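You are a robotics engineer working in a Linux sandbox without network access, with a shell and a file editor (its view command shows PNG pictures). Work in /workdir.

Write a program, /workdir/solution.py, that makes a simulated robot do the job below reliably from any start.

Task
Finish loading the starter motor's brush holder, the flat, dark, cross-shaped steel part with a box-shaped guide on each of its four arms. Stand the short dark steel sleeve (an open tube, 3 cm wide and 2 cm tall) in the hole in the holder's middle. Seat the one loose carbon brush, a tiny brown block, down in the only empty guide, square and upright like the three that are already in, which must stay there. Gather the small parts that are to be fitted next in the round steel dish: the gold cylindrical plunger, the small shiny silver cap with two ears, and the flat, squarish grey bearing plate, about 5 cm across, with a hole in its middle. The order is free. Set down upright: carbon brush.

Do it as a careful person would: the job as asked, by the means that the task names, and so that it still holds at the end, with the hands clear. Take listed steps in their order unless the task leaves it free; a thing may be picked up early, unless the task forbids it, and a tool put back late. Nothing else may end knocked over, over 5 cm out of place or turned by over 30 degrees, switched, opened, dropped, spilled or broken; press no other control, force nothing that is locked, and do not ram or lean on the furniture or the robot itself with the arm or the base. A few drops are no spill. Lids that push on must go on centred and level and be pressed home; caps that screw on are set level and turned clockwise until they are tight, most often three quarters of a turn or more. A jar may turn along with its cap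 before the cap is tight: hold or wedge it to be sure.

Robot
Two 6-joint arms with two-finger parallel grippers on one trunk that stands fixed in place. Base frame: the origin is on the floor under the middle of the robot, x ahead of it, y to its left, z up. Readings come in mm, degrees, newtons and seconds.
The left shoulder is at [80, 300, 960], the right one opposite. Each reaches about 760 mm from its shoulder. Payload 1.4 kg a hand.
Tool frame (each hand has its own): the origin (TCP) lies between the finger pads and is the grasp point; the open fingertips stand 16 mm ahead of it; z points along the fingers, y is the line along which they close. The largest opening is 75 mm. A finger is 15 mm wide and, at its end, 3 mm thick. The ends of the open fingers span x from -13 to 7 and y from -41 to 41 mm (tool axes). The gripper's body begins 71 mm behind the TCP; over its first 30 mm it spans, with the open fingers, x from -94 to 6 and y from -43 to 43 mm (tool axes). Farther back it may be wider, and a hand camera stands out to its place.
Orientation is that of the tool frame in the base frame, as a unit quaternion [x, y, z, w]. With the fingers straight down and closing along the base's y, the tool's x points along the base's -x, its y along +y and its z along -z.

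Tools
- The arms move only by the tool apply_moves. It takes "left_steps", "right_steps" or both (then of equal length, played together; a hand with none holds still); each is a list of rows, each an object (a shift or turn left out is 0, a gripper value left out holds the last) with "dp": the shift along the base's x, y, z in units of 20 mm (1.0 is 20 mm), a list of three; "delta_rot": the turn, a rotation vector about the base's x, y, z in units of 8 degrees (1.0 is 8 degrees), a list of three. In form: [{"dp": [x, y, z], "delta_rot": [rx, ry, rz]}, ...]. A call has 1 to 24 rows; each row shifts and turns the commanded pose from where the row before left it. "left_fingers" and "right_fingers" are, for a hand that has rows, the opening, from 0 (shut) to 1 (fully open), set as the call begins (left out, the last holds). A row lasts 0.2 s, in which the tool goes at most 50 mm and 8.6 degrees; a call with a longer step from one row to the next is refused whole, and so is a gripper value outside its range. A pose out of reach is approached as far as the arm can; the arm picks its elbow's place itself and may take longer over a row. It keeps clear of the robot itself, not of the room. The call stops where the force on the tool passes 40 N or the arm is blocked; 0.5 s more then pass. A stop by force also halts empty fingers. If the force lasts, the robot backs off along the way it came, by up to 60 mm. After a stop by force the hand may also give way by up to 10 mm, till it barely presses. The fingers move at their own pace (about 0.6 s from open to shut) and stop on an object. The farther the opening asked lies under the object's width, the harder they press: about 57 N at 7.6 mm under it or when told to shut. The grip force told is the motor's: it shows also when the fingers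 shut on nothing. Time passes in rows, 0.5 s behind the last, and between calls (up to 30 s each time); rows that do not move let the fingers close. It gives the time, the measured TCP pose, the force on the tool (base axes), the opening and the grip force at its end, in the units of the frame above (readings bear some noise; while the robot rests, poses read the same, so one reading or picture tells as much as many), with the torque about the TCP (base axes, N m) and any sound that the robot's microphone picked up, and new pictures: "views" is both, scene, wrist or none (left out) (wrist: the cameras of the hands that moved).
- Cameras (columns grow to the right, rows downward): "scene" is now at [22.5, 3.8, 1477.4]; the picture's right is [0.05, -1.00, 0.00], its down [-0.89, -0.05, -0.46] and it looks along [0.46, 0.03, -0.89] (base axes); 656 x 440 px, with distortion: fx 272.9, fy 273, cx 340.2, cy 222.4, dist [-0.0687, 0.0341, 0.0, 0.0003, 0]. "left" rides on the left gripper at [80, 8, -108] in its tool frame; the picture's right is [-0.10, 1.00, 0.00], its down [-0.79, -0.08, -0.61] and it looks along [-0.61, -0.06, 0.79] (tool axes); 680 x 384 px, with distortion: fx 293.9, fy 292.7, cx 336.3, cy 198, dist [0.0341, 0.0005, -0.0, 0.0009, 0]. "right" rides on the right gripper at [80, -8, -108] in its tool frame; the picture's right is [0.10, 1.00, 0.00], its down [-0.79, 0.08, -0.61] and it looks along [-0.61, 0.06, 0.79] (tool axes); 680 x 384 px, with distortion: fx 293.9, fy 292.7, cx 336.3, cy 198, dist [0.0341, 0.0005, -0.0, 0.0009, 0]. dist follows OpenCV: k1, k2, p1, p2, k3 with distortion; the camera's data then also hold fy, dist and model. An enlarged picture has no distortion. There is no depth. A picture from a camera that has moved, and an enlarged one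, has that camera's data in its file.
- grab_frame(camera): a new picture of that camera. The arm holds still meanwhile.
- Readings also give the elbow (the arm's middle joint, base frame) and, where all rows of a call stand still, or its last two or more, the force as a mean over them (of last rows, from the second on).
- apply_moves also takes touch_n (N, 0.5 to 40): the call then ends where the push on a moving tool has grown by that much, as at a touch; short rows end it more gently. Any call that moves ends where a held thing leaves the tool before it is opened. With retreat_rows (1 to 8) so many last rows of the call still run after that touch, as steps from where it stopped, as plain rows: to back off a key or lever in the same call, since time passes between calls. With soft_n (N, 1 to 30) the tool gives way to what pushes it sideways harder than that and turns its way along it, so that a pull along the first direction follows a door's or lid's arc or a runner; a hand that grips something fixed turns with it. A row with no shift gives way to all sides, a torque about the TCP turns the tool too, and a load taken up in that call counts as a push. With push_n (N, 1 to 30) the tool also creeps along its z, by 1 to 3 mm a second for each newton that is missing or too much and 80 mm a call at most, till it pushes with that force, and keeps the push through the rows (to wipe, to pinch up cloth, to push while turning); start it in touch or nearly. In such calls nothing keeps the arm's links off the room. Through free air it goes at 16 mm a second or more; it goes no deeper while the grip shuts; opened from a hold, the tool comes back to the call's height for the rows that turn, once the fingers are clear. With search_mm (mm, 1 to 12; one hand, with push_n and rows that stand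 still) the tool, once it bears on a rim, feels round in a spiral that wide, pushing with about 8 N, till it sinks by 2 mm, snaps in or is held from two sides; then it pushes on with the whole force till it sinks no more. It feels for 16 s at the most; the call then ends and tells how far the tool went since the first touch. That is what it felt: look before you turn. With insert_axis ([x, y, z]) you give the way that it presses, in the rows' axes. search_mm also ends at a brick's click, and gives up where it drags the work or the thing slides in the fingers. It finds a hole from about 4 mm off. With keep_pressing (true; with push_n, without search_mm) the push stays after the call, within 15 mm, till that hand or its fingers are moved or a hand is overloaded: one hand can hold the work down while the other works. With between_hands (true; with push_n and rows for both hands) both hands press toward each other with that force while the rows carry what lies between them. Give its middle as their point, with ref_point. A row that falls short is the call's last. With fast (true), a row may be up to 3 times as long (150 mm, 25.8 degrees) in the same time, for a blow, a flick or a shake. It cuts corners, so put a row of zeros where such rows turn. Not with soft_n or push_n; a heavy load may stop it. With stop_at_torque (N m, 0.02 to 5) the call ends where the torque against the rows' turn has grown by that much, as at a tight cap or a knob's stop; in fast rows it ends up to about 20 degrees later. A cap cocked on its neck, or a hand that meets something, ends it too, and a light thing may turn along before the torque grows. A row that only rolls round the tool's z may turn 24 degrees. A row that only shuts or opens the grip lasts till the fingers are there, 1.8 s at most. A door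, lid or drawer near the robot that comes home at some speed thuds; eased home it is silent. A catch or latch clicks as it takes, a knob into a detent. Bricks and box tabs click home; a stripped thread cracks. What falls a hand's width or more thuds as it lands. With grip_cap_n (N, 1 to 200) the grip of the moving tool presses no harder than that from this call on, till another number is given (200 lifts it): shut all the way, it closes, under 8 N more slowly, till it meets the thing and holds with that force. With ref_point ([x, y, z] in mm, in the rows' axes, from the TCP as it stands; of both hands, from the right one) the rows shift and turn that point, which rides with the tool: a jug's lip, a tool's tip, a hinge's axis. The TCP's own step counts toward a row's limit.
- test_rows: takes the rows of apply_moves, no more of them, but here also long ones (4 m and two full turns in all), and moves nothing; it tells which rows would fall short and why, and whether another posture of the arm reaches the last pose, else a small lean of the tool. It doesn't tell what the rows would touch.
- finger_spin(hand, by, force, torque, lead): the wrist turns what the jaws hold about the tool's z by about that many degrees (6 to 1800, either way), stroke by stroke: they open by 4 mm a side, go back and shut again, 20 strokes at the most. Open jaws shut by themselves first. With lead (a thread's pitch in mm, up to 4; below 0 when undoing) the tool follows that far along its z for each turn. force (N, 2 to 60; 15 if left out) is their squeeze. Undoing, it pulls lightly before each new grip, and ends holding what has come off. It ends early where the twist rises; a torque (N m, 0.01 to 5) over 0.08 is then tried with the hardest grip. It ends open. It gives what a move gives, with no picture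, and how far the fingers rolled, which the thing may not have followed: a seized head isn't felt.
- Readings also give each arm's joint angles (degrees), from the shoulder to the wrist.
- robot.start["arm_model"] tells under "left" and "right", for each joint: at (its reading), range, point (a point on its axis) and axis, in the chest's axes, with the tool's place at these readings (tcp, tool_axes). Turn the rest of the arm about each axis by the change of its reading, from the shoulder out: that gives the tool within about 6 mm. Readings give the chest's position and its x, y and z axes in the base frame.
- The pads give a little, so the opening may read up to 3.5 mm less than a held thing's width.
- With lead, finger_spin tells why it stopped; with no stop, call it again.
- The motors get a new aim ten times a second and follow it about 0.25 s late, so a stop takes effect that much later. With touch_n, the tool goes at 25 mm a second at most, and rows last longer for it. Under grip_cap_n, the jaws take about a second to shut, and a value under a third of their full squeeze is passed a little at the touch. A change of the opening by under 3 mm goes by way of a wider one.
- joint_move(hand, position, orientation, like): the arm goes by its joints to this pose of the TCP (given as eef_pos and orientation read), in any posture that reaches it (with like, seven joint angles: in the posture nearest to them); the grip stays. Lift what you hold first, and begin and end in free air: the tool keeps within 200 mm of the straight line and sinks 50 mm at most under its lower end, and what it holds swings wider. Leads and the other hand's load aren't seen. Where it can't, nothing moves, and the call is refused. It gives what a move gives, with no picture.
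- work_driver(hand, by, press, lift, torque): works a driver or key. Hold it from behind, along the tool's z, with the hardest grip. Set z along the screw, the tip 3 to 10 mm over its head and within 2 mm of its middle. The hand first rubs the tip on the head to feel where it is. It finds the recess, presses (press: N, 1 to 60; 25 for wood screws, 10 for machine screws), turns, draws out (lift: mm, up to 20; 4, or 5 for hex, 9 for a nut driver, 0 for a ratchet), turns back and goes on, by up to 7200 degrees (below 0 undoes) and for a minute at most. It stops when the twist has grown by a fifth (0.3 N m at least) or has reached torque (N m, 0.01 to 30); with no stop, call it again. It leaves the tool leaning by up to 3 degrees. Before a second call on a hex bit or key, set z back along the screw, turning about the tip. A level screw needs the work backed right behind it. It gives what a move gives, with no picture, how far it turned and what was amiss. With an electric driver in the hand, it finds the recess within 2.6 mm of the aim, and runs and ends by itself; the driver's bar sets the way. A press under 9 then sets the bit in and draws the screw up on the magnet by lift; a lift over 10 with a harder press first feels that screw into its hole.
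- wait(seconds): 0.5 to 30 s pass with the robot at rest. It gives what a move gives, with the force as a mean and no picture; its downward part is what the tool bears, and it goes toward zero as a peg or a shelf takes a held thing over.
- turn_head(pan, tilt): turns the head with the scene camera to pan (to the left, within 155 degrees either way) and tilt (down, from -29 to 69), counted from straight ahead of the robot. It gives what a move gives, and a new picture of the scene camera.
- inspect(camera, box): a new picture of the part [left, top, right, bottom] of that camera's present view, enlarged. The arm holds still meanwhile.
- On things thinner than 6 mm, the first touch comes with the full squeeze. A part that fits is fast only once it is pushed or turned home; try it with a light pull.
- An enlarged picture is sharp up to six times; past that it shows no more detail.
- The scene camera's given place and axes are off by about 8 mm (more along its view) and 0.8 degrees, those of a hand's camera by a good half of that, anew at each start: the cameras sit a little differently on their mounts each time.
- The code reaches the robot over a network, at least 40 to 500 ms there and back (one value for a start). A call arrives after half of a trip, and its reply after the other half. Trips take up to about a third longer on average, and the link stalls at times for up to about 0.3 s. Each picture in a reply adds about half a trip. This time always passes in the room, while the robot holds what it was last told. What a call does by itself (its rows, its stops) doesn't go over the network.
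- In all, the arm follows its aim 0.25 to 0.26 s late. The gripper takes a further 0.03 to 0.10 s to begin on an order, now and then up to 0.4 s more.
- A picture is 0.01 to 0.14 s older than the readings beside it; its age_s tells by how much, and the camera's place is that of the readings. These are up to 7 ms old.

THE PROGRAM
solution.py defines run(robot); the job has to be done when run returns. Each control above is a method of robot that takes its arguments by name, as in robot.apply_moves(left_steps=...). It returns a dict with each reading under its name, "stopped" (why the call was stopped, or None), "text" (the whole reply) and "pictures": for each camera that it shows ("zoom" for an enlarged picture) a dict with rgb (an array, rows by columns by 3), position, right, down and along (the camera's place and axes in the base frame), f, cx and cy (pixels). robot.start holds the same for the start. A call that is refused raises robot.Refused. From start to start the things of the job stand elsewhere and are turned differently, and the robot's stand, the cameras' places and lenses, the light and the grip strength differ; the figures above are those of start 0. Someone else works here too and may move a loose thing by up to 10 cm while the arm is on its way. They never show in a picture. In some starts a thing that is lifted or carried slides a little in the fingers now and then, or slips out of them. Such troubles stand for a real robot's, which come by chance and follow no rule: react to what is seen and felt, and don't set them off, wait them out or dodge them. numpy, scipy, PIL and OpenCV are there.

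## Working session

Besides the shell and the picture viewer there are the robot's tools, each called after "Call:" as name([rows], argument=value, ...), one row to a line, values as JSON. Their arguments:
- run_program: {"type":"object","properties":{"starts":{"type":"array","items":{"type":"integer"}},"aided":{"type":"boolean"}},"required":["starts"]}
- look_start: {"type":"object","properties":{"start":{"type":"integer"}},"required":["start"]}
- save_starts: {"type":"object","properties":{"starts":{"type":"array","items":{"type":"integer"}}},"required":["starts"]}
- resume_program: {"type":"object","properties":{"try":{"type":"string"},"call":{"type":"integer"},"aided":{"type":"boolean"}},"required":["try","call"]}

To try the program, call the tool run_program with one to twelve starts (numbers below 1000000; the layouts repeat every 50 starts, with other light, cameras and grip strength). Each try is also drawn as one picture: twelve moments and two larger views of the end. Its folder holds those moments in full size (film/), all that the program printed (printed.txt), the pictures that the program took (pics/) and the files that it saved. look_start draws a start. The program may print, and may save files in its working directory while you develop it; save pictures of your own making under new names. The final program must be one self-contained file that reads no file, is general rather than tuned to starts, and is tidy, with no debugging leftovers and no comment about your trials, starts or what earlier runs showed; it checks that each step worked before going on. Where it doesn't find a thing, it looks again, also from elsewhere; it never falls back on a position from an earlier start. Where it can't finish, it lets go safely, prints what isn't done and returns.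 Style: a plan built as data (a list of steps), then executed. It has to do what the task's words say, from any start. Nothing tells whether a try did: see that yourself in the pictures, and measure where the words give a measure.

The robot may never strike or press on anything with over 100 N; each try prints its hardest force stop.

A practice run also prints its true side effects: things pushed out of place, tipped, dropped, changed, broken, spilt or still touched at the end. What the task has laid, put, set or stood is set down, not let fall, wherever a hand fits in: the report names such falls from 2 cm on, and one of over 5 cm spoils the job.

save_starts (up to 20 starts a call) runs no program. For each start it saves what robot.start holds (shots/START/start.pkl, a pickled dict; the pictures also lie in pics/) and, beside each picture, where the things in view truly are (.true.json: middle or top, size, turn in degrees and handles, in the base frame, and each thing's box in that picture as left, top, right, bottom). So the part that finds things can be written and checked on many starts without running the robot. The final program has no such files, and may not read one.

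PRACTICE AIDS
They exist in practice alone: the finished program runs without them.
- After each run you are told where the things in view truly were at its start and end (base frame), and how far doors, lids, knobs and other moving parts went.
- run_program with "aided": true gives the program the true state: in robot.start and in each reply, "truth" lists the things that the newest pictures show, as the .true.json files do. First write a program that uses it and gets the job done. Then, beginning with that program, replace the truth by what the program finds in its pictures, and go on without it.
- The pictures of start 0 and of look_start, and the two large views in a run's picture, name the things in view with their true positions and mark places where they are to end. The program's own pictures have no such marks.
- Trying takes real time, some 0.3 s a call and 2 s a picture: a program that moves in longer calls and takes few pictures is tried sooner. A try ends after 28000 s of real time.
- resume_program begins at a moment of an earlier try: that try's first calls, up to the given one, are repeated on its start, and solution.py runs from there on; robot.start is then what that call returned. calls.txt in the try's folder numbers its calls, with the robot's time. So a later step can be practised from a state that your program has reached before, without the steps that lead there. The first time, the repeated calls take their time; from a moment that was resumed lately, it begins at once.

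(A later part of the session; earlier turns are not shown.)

```bash
cd /workdir && cat src/60_arm.py src/70_shop.py
```

```text
# ---------------------------------------------------------------- moving an arm

class Setback(Exception):
    """Something has gone wrong that a fresh start of the step may mend."""


class Cramped(Setback):
    """The hands have no room to pick a thing up or to set it down."""


class DeadEnd(Setback):
    """The step can't be done as things now stand."""


class Arm:
    PLAY = np.array([0.25, 0.8, 0.55, 0.3, 0.3, 0.3])       # degrees by which friction holds each joint back
    RUN_UP = 24.0                                           # mm over which a landing gets its joints sliding

    def __init__(self, robot, side):
        self.robot, self.side = robot, side
        self.chain, self.camera = Chain(robot.start, side), Camera(robot, side)
        self._read(robot.start)
        self.aim = self.q       # where the joints would come to rest without friction
        self.told_mount = self.mount = inv(self.chain.forward(self.q)) @ self.camera.first.told
        self.skew = np.eye(6, 7) / 50       # normal equations for the shift between the camera's data and the readings
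        self.home = pose((250, 480 if side == "left" else -480, 1000), tool_turn(90, 10))
        self.mount_score = 0.0      # how well the fingers have been seen to fit the mount

    def _read(self, reply):
        place, turn, angles, self.width = (reply[f"{self.side}_{name}"]
                                           for name in ("eef_pos", "orientation", "joint angles", "gripper_width"))
        self.reading, self.q = pose(place, Rotation.from_quat(turn).as_matrix()), np.array(angles)[Chain.JOINTS]
        self._refine(self.reading)

    def _refine(self, T):
        q = self.chain.inverse(T)
        self.q = self.q if q is None else q

    @property
    def pose(self):
        return self.chain.true_pose(self.q)

    def _call(self, steps, **options):
        rows = [{"dp": (step[:3] / 20).tolist(), "delta_rot": (step[3:] / 8).tolist()} for step in steps]
        try:
            reply = self.robot.apply_moves(**{self.side + "_steps": rows}, views="none", **options)
        except self.robot.Refused as refusal:
            raise Setback(f"a move was refused: {refusal}") from refusal
        self._read(reply)
        if reply["stopped"]:
            self.aim = self.q
            raise Setback(reply["stopped"])

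    def rest(self):
        self._call(np.zeros((6, 6)))

    def set_fingers(self, opening, force=200):
        """Sets the opening. Under less than their full force, the fingers creep toward it."""
        self._call(np.zeros((6, 6)), grip_cap_n=force, **{self.side + "_fingers": float(np.clip(opening / 75, 0, 1))})

    def go(self, path, heed=1.0):
        """Leads the joints through the path, each commanded ahead by its play, and leaves them slack at its end.

        heed is the share of the miss at the end that later moves make up for."""
        if not len(path):
            return
        aims, passed, way = [self.aim], self.q, np.zeros(6)
        for q in path:
            moves = np.abs(q - passed) > 0.03
            way, passed = np.where(moves, np.sign(q - passed), way), np.where(moves, q, passed)
            aims.append(np.where(way == 0, self.aim, q + way * self.PLAY))
        aims += [aims[-1] - way * self.PLAY] * 2
        poses, steps = [self.chain.forward(q) for q in aims], []
        for step in map(gap, poses[1:], poses):
            parts = int(max(np.linalg.norm(step[:3]) / 48, np.linalg.norm(step[3:]) / 8.4)) + 1
            steps += [step / parts] * parts
        for end in range((len(steps) - 1) % 24 + 1, len(steps) + 1, 24):
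            self._call(steps[max(end - 24, 0):end])
        note("  follow", self.side[0], len(steps), "miss", (self.q - path[-1]) * np.where(way, 1, np.nan), way.astype(int), gap(self.chain.forward(self.q), self.chain.forward(path[-1]))[:3], quiet=True)  #dbg
        self.aim = aims[-1] + heed * (self.q - path[-1]) * np.abs(way)

    def angles(self, T):
        """Joint angles for the pose, drawn in toward the shoulder and kept within what the joints can do."""
        inward = unit((self.chain.points[0] - T[:3, 3]) * (1, 1, 0))
        for by in range(0, 400, 2):
            q = self.chain.solve(shifted(T, by * inward))
            if q is not None and q[2] > 10:
                return np.clip(q, self.chain.limits[:, 0] + 2, self.chain.limits[:, 1] - 2)
        raise Setback("a place is out of reach")

    def paced(self, way, pace):
        """A path through the joint angles of way, at most pace mm a row, that starts and ends gently."""
        poses = [self.chain.forward(q) for q in way]
        steps = np.array([gap(b, a) for a, b in zip(poses, poses[1:])])
        lengths = np.maximum(np.linalg.norm(steps[:, :3], axis=1), 4.5 * np.linalg.norm(steps[:, 3:], axis=1))
        along = np.r_[0, np.cumsum(lengths)]
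        if along[-1] < 1:
            return []
        marks = [0.0]
        while marks[-1] < along[-1] / 2:
            marks.append(marks[-1] + min(pace, 3 + 0.7 * marks[-1]))
        marks = np.array(marks) * along[-1] / 2 / marks[-1]
        marks = np.r_[marks[1:], along[-1] - marks[-2::-1]]
        return list(np.array([np.interp(marks, along, column) for column in np.transpose(way)]).T)

    def straight(self, by, pace):
        """A path that shifts the tool along a straight line."""
        here, shares = self.pose, np.linspace(0, 1, 2 + int(np.linalg.norm(by) / 15))[1:]
        return self.paced([self.q] + [self.angles(shifted(here, share * by)) for share in shares], pace)

    def upward(self, by):
        return self.straight(by * UP, 20) if by > 1 else []

    def rise(self, by):
        self.go(self.upward(by))

    def travel(self, goal, terrain, points, headroom):
        """Takes the tool to the goal or above it, with the points (tool frame) headroom mm over the terrain."""
        here, start, end = self.pose, self.q, self.angles(goal)
        length = max(np.linalg.norm(goal[:3, 3] - here[:3, 3]), 2.5 * np.abs(end - start).max(), 1.0)
        shares = np.linspace(0, 1, 3 + int(length / 10))
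        swung = [self.chain.true_pose(start + share * (end - start)) for share in shares]
        direct = [nudged(here, share * gap(goal, here)) for share in shares]
        for straight, level in ((1, 1), (0.5, 1), (1, 0), (0.7, 0), (0.35, 0), (0, 0)):
            poses = [nudged(T, gap(D, T) * (straight, straight, 1, level, level, level)) for T, D in zip(swung, direct)]
            lifts = np.array([max(headroom - terrain.clearance(apply(T, points)), 0) for T in poses])
            lifts = (lifts - 0.6 * length * np.abs(shares - shares[:, None])).max(1)
            poses = [shifted(T, lift * UP) for T, lift in zip(poses, lifts)]
            way = [self.chain.solve(T) for T in poses]
            if all(q is not None and q[2] > min(start[2], end[2], 48) - 6 for q in way):
                if not level or (min(map(self.chain.room, way)) > 0 and np.abs(np.diff(way, axis=0)).max() < 12):
                    break
        self.go(self.upward(lifts[0]) + self.paced([self.angles(T) for T in poses], 30))

    def land(self, goal, heed=1.0):
        """Comes straight down on the goal, always in the same way, so that friction leaves the same miss."""
        height = max(self.pose[2, 3] - goal[2, 3], self.RUN_UP)
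        path = self.upward(goal[2, 3] + height - self.pose[2, 3])
        descent = np.array([self.angles(shifted(goal, z * UP)) for z in np.arange(0, height + 2, 4)[::-1]])
        idle = np.abs(descent[-6] - descent[-1]) < 0.4
        descent[:, idle] = descent[-1, idle]
        path += self.paced([path[-1] if path else self.q, descent[0] - 0.7 * idle], 15)
        self.go(path + [descent[0] - 0.35 * idle, *descent, descent[-1], descent[-1]], heed)

    def press_down(self, goal):
        """Goes on down to the goal from where a landing has left it, without a run-up."""
        depth = self.pose[2, 3] - goal[2, 3]
        if depth > 2.5:
            path = [self.angles(shifted(goal, z * UP)) for z in np.linspace(depth, 0, 2 + int(depth / 3))[1:]]
            self.go(path + path[-1:] * 2, 0)

    def settle_on(self, goal, hover, press, near, tries):
        """Lands on the goal, or press mm below it, till the miss is near enough (mm across, mm up or down).

        Landings in free air, hover mm higher, teach it the friction's share. Tells whether it got there."""
        for attempt in range(1, tries + 1):
            heed = max(1 / attempt, 0.35)
            if press or attempt == 1:
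                self.land(shifted(goal, hover * UP), heed)
            self.land(shifted(goal, -press * UP), 0 if press else min(heed, 0.5))
            miss = gap(self.pose, goal)
            note("  settle miss", miss)  #dbg
            if np.hypot(*miss[:2]) < near[0] and -press - near[1] < miss[2] < near[1]:
                return True
        return False

    def _placed(self, view):
        """The view with its true pose. Its data also show how the arm has crept since the last reading."""
        told = view.told @ inv(self.told_mount)
        rates = np.c_[np.eye(3), told[:3, :3]]
        self.skew += rates.T @ np.c_[rates, gap(told, self.reading)[:3]]
        self._refine(shifted(told, -rates @ np.linalg.solve(self.skew[:, :6], self.skew[:, 6])))
        view.T = self.pose @ self.mount
        return view

    def frame(self):
        return self._placed(self.camera.frame())

    def close_up(self, centre, span):
        return self._placed(self.camera.zoom(self.pose @ self.mount, centre, span))

    def fingers(self):
        """The fingers, as something that hides other things."""
        return finger_solids(self.width), self.pose

    def find_fingertips(self):
        """Corrects the camera's place on the hand from where it sees the fingers, unless it saw them better before."""
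        tips, looks = np.array([7.0, 0, 10]), []
        for opening, span in ((22, 38), (75, 66)):
            self.set_fingers(opening)
            view = self.camera.zoom(self.told_mount, tips, span)
            view.T = self.told_mount
            looks.append((view, finger_shape(self.width)))
        ray = unit(tips - self.told_mount[:3, 3])
        across = unit(np.cross(ray, (0, 1, 0)))
        axes = np.array([across, np.cross(ray, across), ray]).T
        shifts = np.array(list(product(range(-15, 16), range(-15, 16), range(-26, 27, 2)))) @ axes.T
        T, score = pose(shifts[sum(support(*look, shifts) for look in looks).argmax()]), 0.0
        # The wide opening tells the distance best, the narrow one the direction.
        for look, slack in zip(looks[::-1], ((1, 1, 4), (2, 2, 0.5))):
            fit = fit_shape(*look, T, slack + (0.01,) * 3, (1.4, 1, 0.7, 0.5), axes=axes)
            T, score = fit.T, score + fit.score / 2
        show(looks[0][0], "fingers", (looks[0][1], T))  #dbg
        note("fingertips", self.side, T[:3, 3] @ axes, round(score, 2))  #dbg
        if score > self.mount_score:
            self.mount, self.mount_score = inv(T) @ self.told_mount, score

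# ---------------------------------------------------------------- what is known of the bench

LIKELY, CERTAIN = 0.5, 0.66     # shares of a thing's usual score that bear it out where it is expected, and anywhere


class Workshop:
    """The arms, the head, and where the things stand."""
    TILES = [(x, y) for x, row in ((390, (-375, -125, 125, 375)), (590, (-400, -133, 133, 400))) for y in row]
    SEEN, SURE = 0.25, 0.32     # scores in the head's pictures that bear out a thing, and one that isn't expected there

    def __init__(self, robot):
        self.robot = robot
        self.arms = [Arm(robot, side) for side in ("left", "right")]
        self.head, self.head_pose, self.head_error = Camera(robot, "scene"), None, np.eye(4)
        self.map, self.clear_to = None, 0.0
        self.places = {}        # the pose of each thing when it was last seen
        self.inside = {}        # the base that a thing lies in
        self.missing = {}       # for each thing that may be anywhere, the spot to look at first
        self.upset = set()      # the things that may have fallen over
        self.strays = []        # where the head saw something on the clear bench that it couldn't name
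        self.stale = True       # whether the whole bench has to be looked over anew
        self.pushed = 0 * UP    # how far the hands have pushed the dish

    def known(self, without=None):
        return {kind: T for kind, T in self.places.items() if kind is not without and kind not in self.missing}

    def terrain(self, margin, without=None):
        return Terrain(self.known(without), self.clear_to or 1000, margin)

    def base_at(self, kind, point):
        """The base that a thing of that kind lies in or on, if its middle is over the point."""
        bases = [base for base in BASES if base in self.known() and KINDS.index(base) < KINDS.index(kind)]
        return next((base for base in bases if apart(point, self.places[base][:3, 3]) < 0.85 * base.radius), None)

    def floor_at(self, kind, point):
        """The point, at the height at which the thing would rest there."""
        rises = {None: 0, DISH: DISH_FLOOR_Z, HOLDER: {BRUSH: GUIDE_FLOOR_Z, SLEEVE: 0}.get(kind, RIM_Z)}
        return np.array([*point[:2], BENCH_Z + rises[self.base_at(kind, point)]])

    def put(self, kind, T):
        """Notes where the thing is; what lies in it has moved with it."""
        for other, base in self.inside.items():
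            if base is kind:
                self.places[other] = T @ inv(self.places[kind]) @ self.places[other]
        self.places[kind], self.inside[kind] = T, self.base_at(kind, kind.middle(T))
        self.missing.pop(kind, None)
        self.clear_to = max(self.clear_to, apply(T, kind.bulk)[:, 0].max() + 25)

    def lose(self, kind):
        self.missing[kind], self.inside[kind] = kind.middle(self.places[kind]), None
        self.upset.add(kind)

    def move_empty(self, arm, goal):
        """Takes an empty hand to the goal or above it, high enough to pass the dish wherever that may be."""
        terrain = self.terrain(20)
        terrain.raise_to(DISH.height)
        arm.travel(goal, terrain, hand_points(arm.width), 14 if self.places else 80)

    def park(self, but=None):
        """Takes the arms out of the way, and out of the head's view of the bench."""
        for arm in self.arms:
            if arm is not but and np.linalg.norm(gap(arm.pose, arm.home)) > 40:
                self.move_empty(arm, arm.home)

    def make_sure_of(self, *kinds):
        if self.stale:
            self.survey()
        for kind in kinds:
            if kind in self.missing:
                self.find(kind)

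    # ---- with the head

    def head_view(self, centre, span=280):
        view = self.head.zoom(self.head_pose @ self.head_error, [*centre[:2], BENCH_Z], span)
        view.T = view.told @ self.head_error
        return view

    def survey(self):
        """Looks over the whole bench for all the things; the first time, it also maps the bench."""
        self.park()
        first = self.map is None
        if first:
            self.head_pose = View(self.robot.turn_head(pan=0, tilt=55)["pictures"]["scene"]).told
        views = [self.head_view(centre) for centre in self.TILES]
        if first:
            self.level_head(views)
            for view in views:
                view.T = view.told @ self.head_error
            self.map = BenchMap(views)
        marks = self.map.marks(views) & ~self.map.stains
        for kind in KINDS:
            if self.spot(kind, views, marks):
                shadow = self.map.shadow(apply(self.places[kind], kind.bulk), views[0].eye)
                marks[shadow > 0] = 0
                self.map.clear = np.uint8(binary_fill_holes(self.map.clear | shadow))
        if first and not self.missing:
            self.map.stains = cv2.dilate(marks, disc(2))
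        self.strays = [centre for centre, _ in self.map.blobs(marks & self.map.clear) if abs(centre[1]) < 550]
        note("strays", *self.strays)  #dbg
        self.stale = False

    def windows(self, views, blobs):
        """Each blob with the tile that shows it best."""
        return [(min(zip(views, self.TILES), key=lambda tile: apart(centre, tile[1]))[0], centre, reach)
                for centre, reach in blobs]

    def level_head(self, views):
        """Corrects the head camera's height and tilt by the holder, which is flat and of known size."""
        rough = BenchMap(views)
        fit, _ = recognise(HOLDER, self.windows(views, rough.blobs(rough.marks(views) & rough.fringed)),
                           HOLDER.rests(HOLDER.lies), count=2)
        if fit.score > self.SEEN:
            view = self.head_view(fit.p, 200)
            fit = fit_shape(view, HOLDER.shape, fit.T, (20, 20, 15, 1, 1, 5), (1.5, 1, 1, 1, 0.7, 0.7, 0.7, 0.7))
            righting = pose(view.eye, rot(np.degrees(np.cross(fit.T[:3, 2], UP)))) @ pose(-view.eye)
            righting[2, 3] += BENCH_Z - apply(righting, fit.p)[2]
            self.head_error = inv(view.told) @ righting @ view.T
            note("head", fit.score, gap(view.told @ self.head_error, view.told))  #dbg

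    def vacant(self, kind, T, base):
        """Whether the thing can lie at T, in that base or on the bare bench, without being one of the larger things."""
        middle = kind.middle(T)
        taken = [(other, at) for other, at in self.known(without=base).items()
                 if KINDS.index(other) < KINDS.index(kind)]
        if kind is BRUSH:
            taken += [(BRUSH, self.places[HOLDER] @ spin(a) @ GUIDE) for a in QUARTERS[1:]]
        return self.base_at(kind, middle) is base and not any(other.covers(at, middle) for other, at in taken)

    def facing(self, kind):
        return heading(kind.footing(self.places[kind])[:3, 0]) if kind in self.places else 0.0

    def spot(self, kind, views, marks):
        """Looks for the thing among the marks on the bench, and tells whether it is there.

        What stands close to the bench's edge or its clutter counts only for a thing that hasn't been seen yet."""
        for area in (self.map.clear, self.map.fringed)[:1 if kind in self.places else 2]:
            blobs = self.map.blobs(marks & area)
            if kind is DISH:
                blobs = [(np.array([x, y, BENCH_Z]), 140) for x, y in self.TILES]
            fit, view = recognise(kind, self.windows(views, blobs), kind.rests(kind.lies[:1], self.facing(kind)),
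                                  count=6 if kind is BRUSH else 2, allowed=lambda T: self.vacant(kind, T, None))
            note("spot", kind.name, round(fit.score, 2), fit.p, round(heading(fit.T[:3, 0])), lie_no(kind, fit.T), versus(self, kind, fit.T))  #dbg
            if fit.score > self.SEEN:
                break
        # A thing that is still where it was lost may have fallen over, and needs a closer look.
        doubtful = kind not in BASES and kind in self.missing and apart(fit.p, self.missing[kind]) < 12
        if self.inside.get(kind) is None and fit.score > self.SEEN and not doubtful:
            self.put(kind, self.oriented(kind, view, fit.T))
            return True
        if self.inside.get(kind) is None or fit.score > self.SURE:
            self.places.setdefault(kind, fit.T if fit.score else on_bench(*self.TILES[1]))      # to search from
            self.lose(kind)
        return False

    def oriented(self, kind, view, T):
        """The pose with the holder's x toward its empty guide, or a dish's x away from the nearer arm."""
        if kind is HOLDER and self.inside.get(BRUSH) is not HOLDER:
            turns = [T @ spin(a) for a in QUARTERS]
            return min(turns, key=lambda T: max(BRUSH.tint(view, T @ GUIDE @ spin(a)) for a in QUARTERS))
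        if kind is DISH and DISH not in self.inside.values():
            outward = min((T[:3, 3] - arm.chain.points[0] for arm in self.arms), key=np.linalg.norm)
            return on_bench(*T[:2, 3], heading(outward))
        return T

    # ---- with a hand's camera

    def ready(self, arm):
        """Takes the other arm away. The first time, it finds the camera's place on the hand and the arm's errors."""
        self.park(but=arm)
        if not arm.mount_score:
            x, side = np.clip(self.places[HOLDER][0, 3] - 90, 370, 490), np.sign(arm.home[1, 3])
            for y, closing in ((330, 90), (170, 90 + 40 * side)):
                self.move_empty(arm, pose((x, y * side, BENCH_Z + 85), tool_turn(closing, 0)))
                if arm.mount_score < 0.55:
                    arm.find_fingertips()
                self.take_bearings(arm)

    def take_bearings(self, arm):
        """Learns where the hand truly is from the bench's pattern."""
        view = arm.frame()
        mask = np.zeros(view.size[::-1], np.uint8)
        mask[6:-6, 8:-8] = 1
        hand = hand_points(arm.width)
        covered = [apply(arm.pose, hand[hand[:, 0] < 20])]
        covered += [apply(T, kind.bulk * (1.1, 1.1, 1)) for kind, T in self.places.items()]
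        for points in covered:
            points = points[apply(inv(view.T), points)[:, 2] > 10]
            if len(points) > 2:
                cv2.fillConvexPoly(mask, cv2.convexHull(np.clip(view.project(points), -5e3, 5e3).astype(np.int32)), 0)
        T = arm.pose
        for more_doubt in (0, Chain.FIRST_DOUBT):
            found = self.map.locate(view, mask, T[:3, 3], arm.chain.covariance(arm.q, more_doubt))
            if found is not None:
                arm.chain.doubt = arm.chain.doubt + more_doubt
                arm.chain.learn(arm.q, nudged(T, found[0]), found[1])
                break
        note("  bearings", arm.side[0], *((gap(arm.pose, T), np.round(self.map.stats)) if found else ("FAILED",)), "LOOSE" if found and np.ndim(more_doubt) else "")  #dbg

    def hiding(self, arm, kind):
        """What may hide the thing from that hand's camera."""
        return [arm.fingers()] + [(other.shape, T) for other, T in self.known(without=kind).items()
                                  if apart(T[:3, 3], arm.pose[:3, 3]) < other.radius + 120]

    def close_look(self, arm, kind, T, reach, slack=(1.0, 0.3), cant=0.0):
        """Fits the thing in a close-up, within reach mm of T; with a cant, also leaning by so much under its top."""
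        view = arm.close_up(kind.middle(T), 1.7 * (kind.radius + reach))
        footing, others = kind.footing(T), self.hiding(arm, kind)
        lies = kind.lies if kind in self.upset else kind.lies[:1]
        rests = [shifted(T, -footing[:3, 3]), *kind.rests(lies, heading(footing[:3, 0]))]
        fit, _ = recognise(kind, [(view, footing[:3, 3], reach)], rests, slack, others, 4 * len(lies))
        # Among the holder's own edges, the search may miss a small thing that is just where it should be.
        for by in (0 * UP, *circle(1, 0, 4), *circle(2, 0, 8)) if kind is BRUSH else ():
            near = kind.fit(view, T @ pose(by), (5, 5, *slack, slack[1], 3), (0.7, 0.6, 0.4, 0.3), others)
            if near.score > fit.score - 0.1 * (kind.lie(fit.T) is not kind.lie(T)):
                fit = near
        if cant and fit.score:
            starts = [turned(fit.T, apply(fit.T, kind.height * UP), by) for by in (0 * UP, *circle(cant, 0, 8))]
            fit = best_fit(view, kind.shape, starts, (2, 2, 1.5, 4, 4, 8), (0.9, 0.7, 0.5, 0.4), others)
        note("  sight", kind.name, round(fit.score, 2), gap(fit.T, T), lie_no(kind, fit.T), versus(self, kind, fit.T))  #dbg
        show(view, kind.name, (kind.shape, fit.T if fit.score else T, others))  #dbg
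        return fit

    def sight(self, arm, kind, reach, slack=(1.0, 0.3), cant=0.0, least=LIKELY):
        """Finds just where the thing is, within reach mm of where it should be."""
        fit = self.close_look(arm, kind, self.places[kind], reach, slack, cant)
        if fit.score < least * kind.clarity:
            self.lose(kind)
            raise Setback(f"the {kind.name} is not where it should be")
        self.put(kind, fit.T)

    def look_down_on(self, spot):
        """Brings the camera of a hand as straight above the spot as may be. Gives that arm, or None."""
        terrain, hand, best = self.terrain(20), hand_points(75), (np.inf, None, None)
        for arm, closing, lean, distance in product(self.arms, range(0, 360, 30), (-20, -5, 5, 15, 25, 35), (215, 320)):
            R = tool_turn(closing, lean)
            ray = rot((0, 16, 0)) @ arm.mount[:3, 2]        # passes over the fingertips
            T = pose(spot - R @ (arm.mount[:3, 3] + distance * ray), R)
            cost = arm.chain.strain(T) + lean / 12 + distance / 200
            if cost < best[0] and terrain.clearance(apply(T, hand)) > 14:
                best = cost, arm, T
        _, arm, T = best
        if arm is not None:
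            self.ready(arm)
            arm.set_fingers(75)
            self.move_empty(arm, T)
            self.take_bearings(arm)
        return arm

    def find(self, kind):
        """Searches with the hands' cameras: where the head saw something, and where the head can't see well."""
        last, dish = kind.middle(self.places[kind]), self.places[DISH][:3, 3]
        strays = sorted(self.strays, key=lambda p: apart(p, last))[:4]
        spots = [*(p for p in strays if apart(p, last) < 150), self.missing[kind], dish, self.places[HOLDER][:3, 3],
                 dish + 90 * unit(dish * (1, 1, 0)), *strays]
        searched = []
        for spot in (self.floor_at(kind, p) for p in spots):
            if any(apart(spot, p) < 20 and spot[2] == p[2] for p in searched):
                continue
            searched.append(spot)
            arm = self.look_down_on(spot)
            if arm is None:
                continue
            view, base = arm.close_up(spot, 110 + 2 * kind.radius), self.base_at(kind, spot)
            windows = [(view, spot + (dx, dy, 0), 28) for dx, dy in product((-26, 26), repeat=2)]
            best = Fit(np.eye(4), 0.0)
            for cant in (0, 24)[:1 if kind in BASES else 2]:
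                rests, slack = kind.rests(kind.lies, self.facing(kind), cant), (2 + cant / 12, 1 + cant / 3)
                fit, _ = recognise(kind, windows, rests, slack, self.hiding(arm, kind), 3 * len(kind.lies),
                                   lambda T: self.vacant(kind, T, base))
                note(" search", kind.name, spot, cant, round(fit.score, 2), fit.p, lie_no(kind, fit.T), versus(self, kind, fit.T))  #dbg
                show(view, f"search {cant} " + kind.name, (kind.shape, fit.T))  #dbg
                if fit.score > 0.8 * LIKELY * kind.clarity:
                    fit = self.close_look(arm, kind, fit.T, 6, slack)
                    best = fit if fit.score > best.score + 0.1 else best
            expected = any(apart(kind.middle(best.T), p) < 15 for p in (last, *strays) if apart(p, last) < 150)
            if best.score > (LIKELY if expected else CERTAIN) * kind.clarity:
                self.put(kind, self.oriented(kind, view, best.T))
                return
        raise DeadEnd(f"the {kind.name} is not to be found")
```

```bash
cd /workdir && cat nts.py; ls runs | tail -30; python nts.py 033_start83 0 999 'SETBACK|width|route' | head -60
```

```text
# nt.py RUN FROM TO [regex] : compact notes
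import sys,re
run,a,b=sys.argv[1],int(sys.argv[2]),int(sys.argv[3]);pat=sys.argv[4] if len(sys.argv)>4 else '.'
for l in open(f'/workdir/runs/{run}/notes.txt'):
    m=re.match(r' *(\d+) ',l)
    if m and a<=int(m[1])<=b and 'follow' not in l and re.search(pat,l):
        l=re.sub(r'-?\d+\.\d+(?=[ \]])(?![^\[]*\[)' ,lambda m:m[0],l)
        l=re.sub(r'\[([^\]]*)\]',lambda m:'['+' '.join(f'{float(x):.1f}'.replace('-0.0','0').replace('.0','') for x in m[1].split())+']' if re.fullmatch(r'[-\d. ]+',m[1]) else m[0],l)
        print(re.sub(' +',' ',l).strip().replace('carbon ','').replace('bearing p','p').replace('brush holder','holder').replace('true-est','t')[:150])
030_start124
030_start125
030_start126
030_start127
031_start119
031_start128
031_start129
031_start54
031_start57
031_start65
032_start30
032_start31
032_start32
032_start33
032_start34
032_start35
032_start36
032_start37
032_start38
032_start39
033_start34
033_start80
033_start81
033_start82
033_start83
033_start84
033_start85
033_start86
033_start87
033_start88
12 route plate 0.44 left lean 20 closing 67 dish [-24 -16 13] 120
31 width 49.0 48.9
43 route cap 1.1 right lean 37 closing 92 dish [28 -16 13] 120
64 width 20.8 21.8
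76 route plunger 0.97 left lean 30 closing -17 dish [0 32 13] 180
90 width 18.2 18.8
103 route brush 0.58 right lean -10 closing 104 holder [26 0 3] 180
116 width 3.2 11.5
116 SETBACK seat the brush in the empty guide the brush is not properly between the fingers
128 route brush 1.13 right lean -10 closing 130 holder [26 0 3] 180
139 SETBACK seat the brush in the empty guide stopped in row 3 (right hand): the held thing left the tool; the commanded pose is now the measured one
151 route brush 0.36 right lean -30 closing -24 holder [26 0 3] 0
163 width 10.5 11.5
183 route sleeve 0.85 right lean -35 closing 0 holder [0 0 0] -45
195 width 29.1 30.6
```

```bash
cd /workdir && python nts.py 033_start83 100 166 '.' ; ls runs/033_start83 | head -80; sed -n 100,165p runs/033_start83/calls.txt | cut -c1-170
```

```text
102 bearings l [0.5 1.3 -0.2 0 0 0.2] [53 111 5]
103 sight plunger 0.55 [-1.5 3.1 1.7 0.1 0.2 0.4] | t [11.1 -3.2 -0.7 -0.7]
103 test plunger [1.8 34.5 13.5 -0.4 0.1 -179.9]
103 route brush 0.58 right lean -10 closing 104 holder [26 0 3] 180
107 bearings r [4.8 0.8 -0.7 0.8 -0.8 -0.6] [134 221 17]
108 sight brush 0.67 [0 -0.1 0.2 0 0 -1.9] | t [8.4 -1.5 -0.2 0]
110 bearings r [-0.3 0.6 0.3 0 -0.1 0.1] [142 220 2]
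111 sight brush 0.68 [-0.1 -0.1 0.3 0 0 0.1] | t [8.5 -1.4 -0.5 -0.1]
113 settle miss [-0.1 -1 1.3 -0.1 -0.2 -0.2]
114 settle miss [-0.7 0.3 0.1 0.2 -0.1 0.1]
116 width 3.2 11.5
116 SETBACK seat the brush in the empty guide the brush is not properly between the fingers
128 spot holder 0.64 [510.2 -147.1 800] -89 | t [9.8 -2.9 0 -0.5]
128 spot dish 0.61 [529.2 76.3 800] -25 | t [8.8 -2.3 0 112.4]
128 spot plunger 0.05 [515.8 -65.3 800] 112 | t [38.2 170.3 14 41.6]
128 spot plate 0.25 [517.2 -63.4 800] 8 | t [-8.2 134.4 14 86.3]
128 spot cap 0.09 [514.1 -58.9 800] 3 | t [49.9 111.9 14 -58.2]
128 spot sleeve 0.69 [508 -59.4 800] 0 | t [10 -2.6 0 -144]
128 spot brush 0.47 [368.5 -281.3 800] -140 | t [8.5 -1.7 0 -2.2]
128 strays [331 -200.5 800]
128 route brush 1.13 right lean -10 closing 130 holder [26 0 3] 180
131 bearings r [0.2 0.2 0.3 -0.1 0 0.1] [27 64 1]
132 sight brush 0.64 [0.6 -0.4 -0.1 0 0 -1.6] | t [7.8 -1.3 0.1 -0.5]
134 bearings r [-0.2 0.2 -0.4 -0.2 0 0.1] [39 78 2]
135 sight brush 0.67 [-0.3 0 0 0.1 0 1.3] | t [8.2 -1.3 0.1 -1.8]
137 settle miss [-0.2 -0.5 0.6 -0.1 -0.1 0.1]
139 SETBACK seat the brush in the empty guide stopped in row 3 (right hand): the held thing left the tool; the commanded pose is now the measured one
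151 spot holder 0.64 [510.2 -147.1 800] -89 | t [9.8 -2.9 0 -0.5]
151 spot dish 0.6 [529.2 76.3 800] -25 | t [8.8 -2.3 0 112.4]
151 spot plunger 0.05 [532.6 -31.6 800] 90 | t [21.4 136.6 14 64.5]
151 spot plate 0.26 [517.1 -63.4 800] 7 | t [-8.1 134.4 14 87.2]
151 spot cap 0.09 [514.1 -58.9 800] 3 | t [49.9 111.9 14 -58.4]
151 spot sleeve 0.69 [508 -59.4 800] 0 | t [10 -2.6 0 -144]
151 spot brush 0.47 [368.8 -281 800] -114 | t [9.2 -1 0 -3.6]
151 strays [331 -200.5 800]
151 route brush 0.36 right lean -30 closing -24 holder [26 0 3] 0
155 bearings r [-4.6 0.1 -1.1 -0.4 -0.3 -0.8] [111 175 14]
156 sight brush 0.76 [0.4 0.3 0.1 0 0 -1.7] | t [8.8 -1.3 -0.1 -1.9]
158 bearings r [-0.2 0.7 0.1 0 0 0.1] [100 160 1]
159 sight brush 0.79 [-0.3 -0.1 0.1 0 0 -1.4] | t [9.1 -1.2 -0.2 -0.5]
161 settle miss [0.2 0 0.1 0 -0.1 0]
163 width 10.5 11.5
165 load brush 0.86 [-0.6 0 -0.5 0 0.7 0] 10.5 | t [8.7 -0.5 -0.3 -0.6]
calls.txt
cp103.pkl
cp12.pkl
cp128.pkl
cp151.pkl
cp183.pkl
cp43.pkl
cp76.pkl
film
film.png
log.pkl
notes.txt
o017_fingers.jpg
o024_bearing_plate.jpg
o027_bearing_plate.jpg
o033_held_bearing_plate.jpg
o035_held_bearing_plate.jpg
o037_dish.jpg
o043_bearing_plate.jpg
o050_fingers.jpg
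o057_cap.jpg
o060_cap.jpg
o066_held_cap.jpg
o068_held_cap.jpg
o070_dish.jpg
o076_cap.jpg
o083_plunger.jpg
o086_plunger.jpg
o092_held_plunger.jpg
o095_held_plunger.jpg
o097_dish.jpg
o103_plunger.jpg
o108_carbon_brush.jpg
o111_carbon_brush.jpg
o132_carbon_brush.jpg
o135_carbon_brush.jpg
o156_carbon_brush.jpg
o159_carbon_brush.jpg
o165_held_carbon_brush.jpg
o167_held_carbon_brush.jpg
o169_brush_holder.jpg
o172_held_carbon_brush.jpg
o174_brush_holder.jpg
o176_held_carbon_brush.jpg
o178_brush_holder.jpg
o182_brush_holder.jpg
o183_carbon_brush.jpg
o187_sleeve.jpg
o190_sleeve.jpg
o197_held_sleeve.jpg
o200_held_sleeve.jpg
o202_brush_holder.jpg
o205_held_sleeve.jpg
o207_brush_holder.jpg
o210_held_sleeve.jpg
o212_brush_holder.jpg
o216_brush_holder.jpg
o217_sleeve.jpg
pics
printed.txt
solution.py
views.pkl
100 269.5 s apply_moves
101 272.4 s apply_moves
102 272.9 s grab_frame
103 274.3 s inspect
104 281.5 s apply_moves
105 283.6 s apply_moves
106 288.2 s apply_moves
107 288.6 s grab_frame
108 290.2 s inspect
109 295.3 s apply_moves
110 295.7 s grab_frame
111 297.1 s inspect
112 302.8 s apply_moves
113 306.9 s apply_moves
114 311.9 s apply_moves
115 314.4 s apply_moves
116 316.8 s apply_moves
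117 318.9 s apply_moves
118 321.3 s apply_moves
119 324.2 s apply_moves
120 329.2 s apply_moves
121 329.6 s inspect
122 330.2 s inspect
123 330.9 s inspect
124 331.6 s inspect
125 332.2 s inspect
126 332.9 s inspect
127 333.6 s inspect
128 334.2 s inspect
129 343.5 s apply_moves
130 348.1 s apply_moves
131 348.5 s grab_frame
132 349.9 s inspect
133 354.9 s apply_moves
134 355.3 s grab_frame
135 356.8 s inspect
136 362.8 s apply_moves
137 366.9 s apply_moves
138 369.6 s apply_moves
139 371.2 s apply_moves
140 373.4 s apply_moves
141 375.7 s apply_moves
142 378.6 s apply_moves
143 383.6 s apply_moves
144 384.1 s inspect
145 384.8 s inspect
146 385.4 s inspect
147 386.1 s inspect
148 386.7 s inspect
149 387.4 s inspect
150 388.1 s inspect
151 388.7 s inspect
152 397.5 s apply_moves
153 399.3 s apply_moves
154 405.0 s apply_moves
155 405.4 s grab_frame
156 406.9 s inspect
157 412.2 s apply_moves
158 412.6 s grab_frame
159 414.0 s inspect
160 420.1 s apply_moves
161 424.2 s apply_moves
162 426.8 s apply_moves
163 429.3 s apply_moves
164 431.8 s apply_moves
165 432.3 s inspect
```

```bash
cd /workdir && cat src/44_parts.py
```

```text
# ---------------------------------------------------------------- the things of the job (mm, origin under the middle)

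RIM_Z, GUIDE_FLOOR_Z, DISH_FLOOR_Z = 13, 3, 13
GUIDE = pose((26, 0, GUIDE_FLOOR_Z))        # where a brush sits in the guide on the holder's x axis
PIGTAIL = np.array([(3.1, 0.6, 8.6), (2.8, 0.9, 10.2), (2.1, 1.5, 11.2), (1.2, 2.1, 11.7), (0.2, 2.7, 11.9),
                    (-1.0, 3.2, 11.9), (-2.2, 3.5, 11.9)])
QUARTERS = (0, 90, 180, 270)
RED, YELLOW, BRIGHT = np.array([1, -0.5, -0.5]), np.array([0.5, 0.5, -1]), np.full(3, 1 / 3)


def holder_shape():
    shape, floor = Shape(1.2), 3.3
    near, back, far, inner, outer = 15.84, 35.42, 36.8, 7.04, 8.5
    for T in map(spin, QUARTERS):
        def edge(a, b, bright=(0, 0, 0)):
            shape.line(apply(T, a), apply(T, b), apply(T, bright))

        shape.block((back, -outer, 0), (far, outer, RIM_Z), T)
        edge((far, -outer, RIM_Z), (far, outer, RIM_Z), (-1, 0, 0))
        edge((back, -inner, RIM_Z), (back, inner, RIM_Z), (1, 0, 0))
        edge((far, -outer, floor), (far, outer, floor))
        for s in (-1, 1):
            shape.block((near, s * inner, 0), (far, s * outer, RIM_Z), T)
            edge((near, s * outer, RIM_Z), (far, s * outer, RIM_Z), (0, -s, 0))
            edge((near, s * inner, RIM_Z), (back, s * inner, RIM_Z), (0, s, 0))
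            edge((near, s * outer, floor), (far, s * outer, floor))
            for x in (near, far):
                edge((x, s * outer, floor), (x, s * outer, RIM_Z))
        shape.ring(1.85, (18.1, 18.1, 4.3), -1, T=T)
        shape.ring(16.75, (0, 0, floor), span=(32, 58), T=T)
        shape.ring(32.7, (0, 0, 2.0), span=(17, 73), T=T)
    return shape


def brush_shape():
    shape = Shape(0.6)
    shape.box((-5.4, -5.5, 0.3), (5.4, 5.5, 7.5))
    return shape


def sleeve_shape():
    shape = Shape(1.2)
    shape.wall(((12.6, 0.6), (12.6, 17.5)), ((15.3, 0.6), (15.3, 17.5)))
    shape.limbs.append((15.35, 0.6, 15.35, 17.5, np.eye(4)))
    for z, bright in ((0.6, 0), (17.5, 1)):
        shape.ring(15.35, (0, 0, z))
        shape.ring(12.35, (0, 0, z), bright)
    return shape


def cap_shape():
    shape, flange, corner = Shape(1.0), 1.5, 61.0
    shape.drum(10.9, flange, 10.9, 11.6)
    shape.drum(10.9, 11.6, 9.4, 13.1)
    shape.ring(10.9, (0, 0, flange))
    shape.ring(10.9, (0, 0, 11.6), -1)
    shape.ring(9.4, (0, 0, 13.1))
    shape.ring(9.7, (0, 0, 0), 1)
    for T in map(spin, (0, 180)):
        shape.ring(1.8, (17.5, 0, flange), 1, T=T)
        shape.ring(4.45, (17.5, 0, flange), span=(-corner, corner), T=T)
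        shape.ring(12.95, (0, 0, flange), span=(corner, 180 - corner), T=T)
        for out in (rot((0, 0, corner))[:, 0], rot((0, 0, -corner))[:, 0]):
            shape.line(apply(T, 12.95 * out + flange * UP), apply(T, 4.45 * out + (17.5, 0, flange)))
    shape.solid([(0.93 * x, 0.93 * y, z) for x, y, _ in shape.points for z in (0.05, flange - 0.05)])
    return shape


def plate_shape():
    shape, top = Shape(1.3), 2.9
    outline = [(-24.4, -16), (-22.7, -19.8), (-18.6, -21.5), (18.6, -21.5), (22.7, -19.8), (24.4, -16), (24.4, 11.2),
               (21.8, 16), (14.7, 20.6), (11.7, 21.5), (-18.6, 21.5), (-22.7, 19.8), (-24.4, 16)]
    shape.solid([(x, y, z) for x, y in outline for z in (0.05, top - 0.05)])
    for z in (0, top):
        shape.path([(x, y, z) for x, y in outline], closed=True)
        for x, y in ((-19.3, 13.5), (-17.6, -14.5), (15.5, -15.5)):
            shape.ring(1.6, (x, y, z), 1)
    for r, z, bright in ((15.9, top, 0), (13.5, 5.5, 0), (9.0, 5.5, 0), (6.2, 4.1, 1), (6.2, 0, 1)):
        shape.ring(r, (1.5, 2.5, z), bright)
    shape.box((-24.5, -4.2, top), (-22.6, 15.0, 9.0))
    return shape


def plunger_shape():
    shape, axis = Shape(1.3), pose((0, 0, 9.6), rot((0, 90, 0)))
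    for r, a, b in ((9.4, -0.9, 35.6), (9.9, -6.7, -0.9), (4.8, -15.8, -6.7), (7.7, -20.5, -15.8)):
        shape.drum(r, a, r, b, axis)
        shape.ring(r, (0, 0, a), T=axis)
        shape.ring(r, (0, 0, b), T=axis)
    shape.box((-35.8, -4.1, 8.7), (-20.5, 4.1, 10.5))
    return shape


def dish_shape():
    shape = Shape(4.0)
    shape.ring(74.0, (0, 0, 41.5))
    shape.ring(63.0, (0, 0, 13.0))
    shape.wall(((64, 5), (70.5, 37)), ((65, 5), (71.5, 37)))
    return shape


@dataclass(eq=False)
class Lie:
    """A way of resting on a floor. Its own frame is level, on the floor under the thing's middle."""
    headings: range         # those that look different
    pinches: list = ()      # the point between the fingertips, the heading along which they close, and the width there
    tip: float = 0.0        # the thing's turn from upright, about the frame's y
    roll: float = 0.0       # and before that about its own axis

    @property
    def turn(self):
        return rot((0, self.tip, 0)) @ rot((0, 0, self.roll))


@dataclass(eq=False)
class Kind:
    """How a thing looks, lies and is held. The first of its lies is upright."""
    name: str
    shape: Shape
    height: float
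    grain: float            # mm per cell of the search for it
    clarity: float          # the usual score of a good fit in a close-up
    lies: list
    mark: tuple = None      # points on it, a colour, and by how much they stand out from the bench in that colour
    lean: float = 0.0       # of the fingers, at which they hold it and the camera sees it best
    grip: float = 20.0      # N
    leeway: float = 1.6     # mm by which the fingertips may miss their height on it

    def __post_init__(self):
        flat = self.shape.points[:, :2]
        outline = np.vstack([flat[ConvexHull(flat).vertices], [0, 0]])
        self.radius = np.linalg.norm(outline, axis=1).max()
        self.bulk = np.array([(x, y, z) for x, y in outline for z in (0, self.height)])

    def middle(self, T):
        return apply(T, self.height / 2 * UP)

    def covers(self, T, point):
        """Whether the point lies over the thing, or within a few mm of it."""
        return np.hypot(*(apply(inv(T), point)[:2] / (self.bulk[:, :2].max(0) + 2))) < 1

    def grounded(self, R):
        """The thing's pose when turned so and touching a floor at the origin, under its middle."""
        T = pose(R=R) @ pose(-self.height / 2 * UP)
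        return shifted(T, (self.height / 2 if R[2, 2] > 0.9999 else -apply(T, self.shape.points)[:, 2].min()) * UP)

    def resting(self, lie):
        """The thing's pose in the frame of the lie."""
        return self.grounded(lie.turn)

    def rests(self, lies, facing=0.0, cant=0.0):
        """The thing's poses in those lies, at all headings; with a cant, leaning by so much to any side."""
        return [self.grounded(rot(by) @ rot((0, 0, facing + a)) @ lie.turn) for lie in lies for a in lie.headings
                for by in circle(cant, 0, 1 if not cant else 6 if len(lie.headings) > 1 else 16)]

    def lie(self, T):
        """The lie that is nearest to the pose."""
        return min(self.lies, key=lambda lie: angle_between(lie.turn[2], T[2, :3]))

    def footing(self, T):
        """The level frame of that lie."""
        T = T @ inv(self.resting(self.lie(T)))
        return pose(T[:3, 3], rot((0, 0, heading(T[:3, 0]))))

    def settled(self, T, floor):
        """The pose in which it comes to rest from T on a floor of that height."""
        footing = self.footing(T)
        return shifted(footing, (floor - footing[2, 3]) * UP) @ self.resting(self.lie(T))

    def tint(self, view, T):
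        """How far (0 to 1) the picture shows the thing's telltale colour.

        Only the brush's red pigtail still tells in the mirroring dish, or when the thing has fallen over."""
        if self is not BRUSH and (self.mark is None or self.footing(T)[2, 3] > BENCH_Z + 8 or T[2, 2] < 0.5):
            return 1.0
        (points, colour, contrast), shares = self.mark, []
        for rolled in (T @ spin(a) for a in QUARTERS[:1 if T[2, 2] > 0.9 else 4]):
            shown = points if T[2, 2] > 0 else points[~self.shape.hides(points, apply(inv(rolled), view.eye))]
            seen = (view.colour(apply(rolled, shown)) - view.bench) @ colour if len(shown) > 1 else contrast / 2
            shares.append(seen / contrast)
        return float(np.clip(np.nan_to_num(shares).max(), 0, 1))

    def fit(self, view, T, slack, reaches, others):
        """Fits the thing from T; the score counts its telltale colour in."""
        fit = fit_shape(view, self.shape, T, slack, reaches, others)
        return Fit(fit.T, fit.score * (0.4 + 0.6 * self.tint(view, fit.T)) if fit.score else 0.0)


def pinches(point, closings, width):
    return [(point, closing, width) for closing in closings]


ALL_ROUND, HALF_ROUND, LENGTHWISE, CROSSWISE = range(0, 360, 15), range(-90, 90, 15), (0, 180), (90, 270)
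PLATE_PINCHES = pinches((0, 0, 0), CROSSWISE, 43) + pinches((0, 2, 0), LENGTHWISE, 48.9)

HOLDER = Kind("brush holder", holder_shape(), RIM_Z, 1.3, 0.72, [Lie(range(-42, 48, 6))])
DISH = Kind("dish", dish_shape(), 42, 2.5, 0.5, [Lie(range(1))])
PLUNGER = Kind("plunger", plunger_shape(), 19.5, 1.3, 0.44,
               [Lie(range(0, 360, 6), pinches((11, 0, 4), CROSSWISE, 18.8))],
               ([(x, 0, 12) for x in range(5, 32, 4)], YELLOW, 0.4))
PLATE = Kind("bearing plate", plate_shape(), 9, 1.1, 0.6,
             [Lie(range(0, 360, 8), PLATE_PINCHES), Lie(range(0, 360, 8), PLATE_PINCHES, 175)])
CAP = Kind("cap", cap_shape(), 13, 0.9, 0.52,
           [Lie(HALF_ROUND, pinches((0, 0, 3.5), ALL_ROUND, 21.8)),
            Lie(HALF_ROUND, pinches((0, 0, 5), CROSSWISE, 25.9), 180),
            *(Lie(ALL_ROUND, pinches((0, 0, 9), LENGTHWISE, 13.5), 101, roll) for roll in (-61, 61))],
           (circle(5, 13), BRIGHT, 0.6))
SLEEVE = Kind("sleeve", sleeve_shape(), 18, 0.9, 0.65,
              [Lie(range(1), pinches((0, 0, 13.2), ALL_ROUND, 30.6)),
               Lie(HALF_ROUND, pinches((2, 0, 9), CROSSWISE, 30.6), 90)],
              (circle(5, 17), -BRIGHT, 0.3), -25, 45, 0.9)
BRUSH = Kind("carbon brush", brush_shape(), 13, 0.6, 0.72,
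             [Lie(ALL_ROUND, pinches((0, 0, 4.2), QUARTERS, 11.5)),
              *(Lie(ALL_ROUND, pinches((x, 0, z), CROSSWISE, 11.5), tip)
                for tip, x, z in ((56, -2, 3), (90, -1.5, 2), (135, -2, 3)))],
             (PIGTAIL, RED, 0.45), -30, leeway=0.7)
BASES = (HOLDER, DISH)
KINDS = BASES + (PLUNGER, PLATE, CAP, SLEEVE, BRUSH)


def recognise(kind, windows, rests, slack=(0.3, 0.3), others=(), count=4, allowed=lambda T: True):
    """The best fit of the kind in any window (a view, a point on a floor and the reach round it), and that view.

    rests are the poses to try; slack is the doubt about its height (mm) and tilt (degrees)."""
    hits = []
    for view, centre, reach in windows:
        mm = max(kind.grain, 0.9 / view.scale(centre))
        found = sweep(view, kind.shape, rests, centre, reach, mm, others, count)
        hits += [(match * (0.5 + kind.tint(view, T)), T, view, mm) for match, T in found if allowed(T)]
    best = Fit(np.eye(4), 0.0), None
    for _, T, view, mm in sorted(hits, key=lambda hit: -hit[0])[:3 * count]:
        fit = kind.fit(view, T, (5, 5, *slack, slack[1], 8), mm * np.array([1.6, 1.2, 1, 0.7, 0.5]), others)
        if fit.score > best[0].score:
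            best = fit, view
    return best
```

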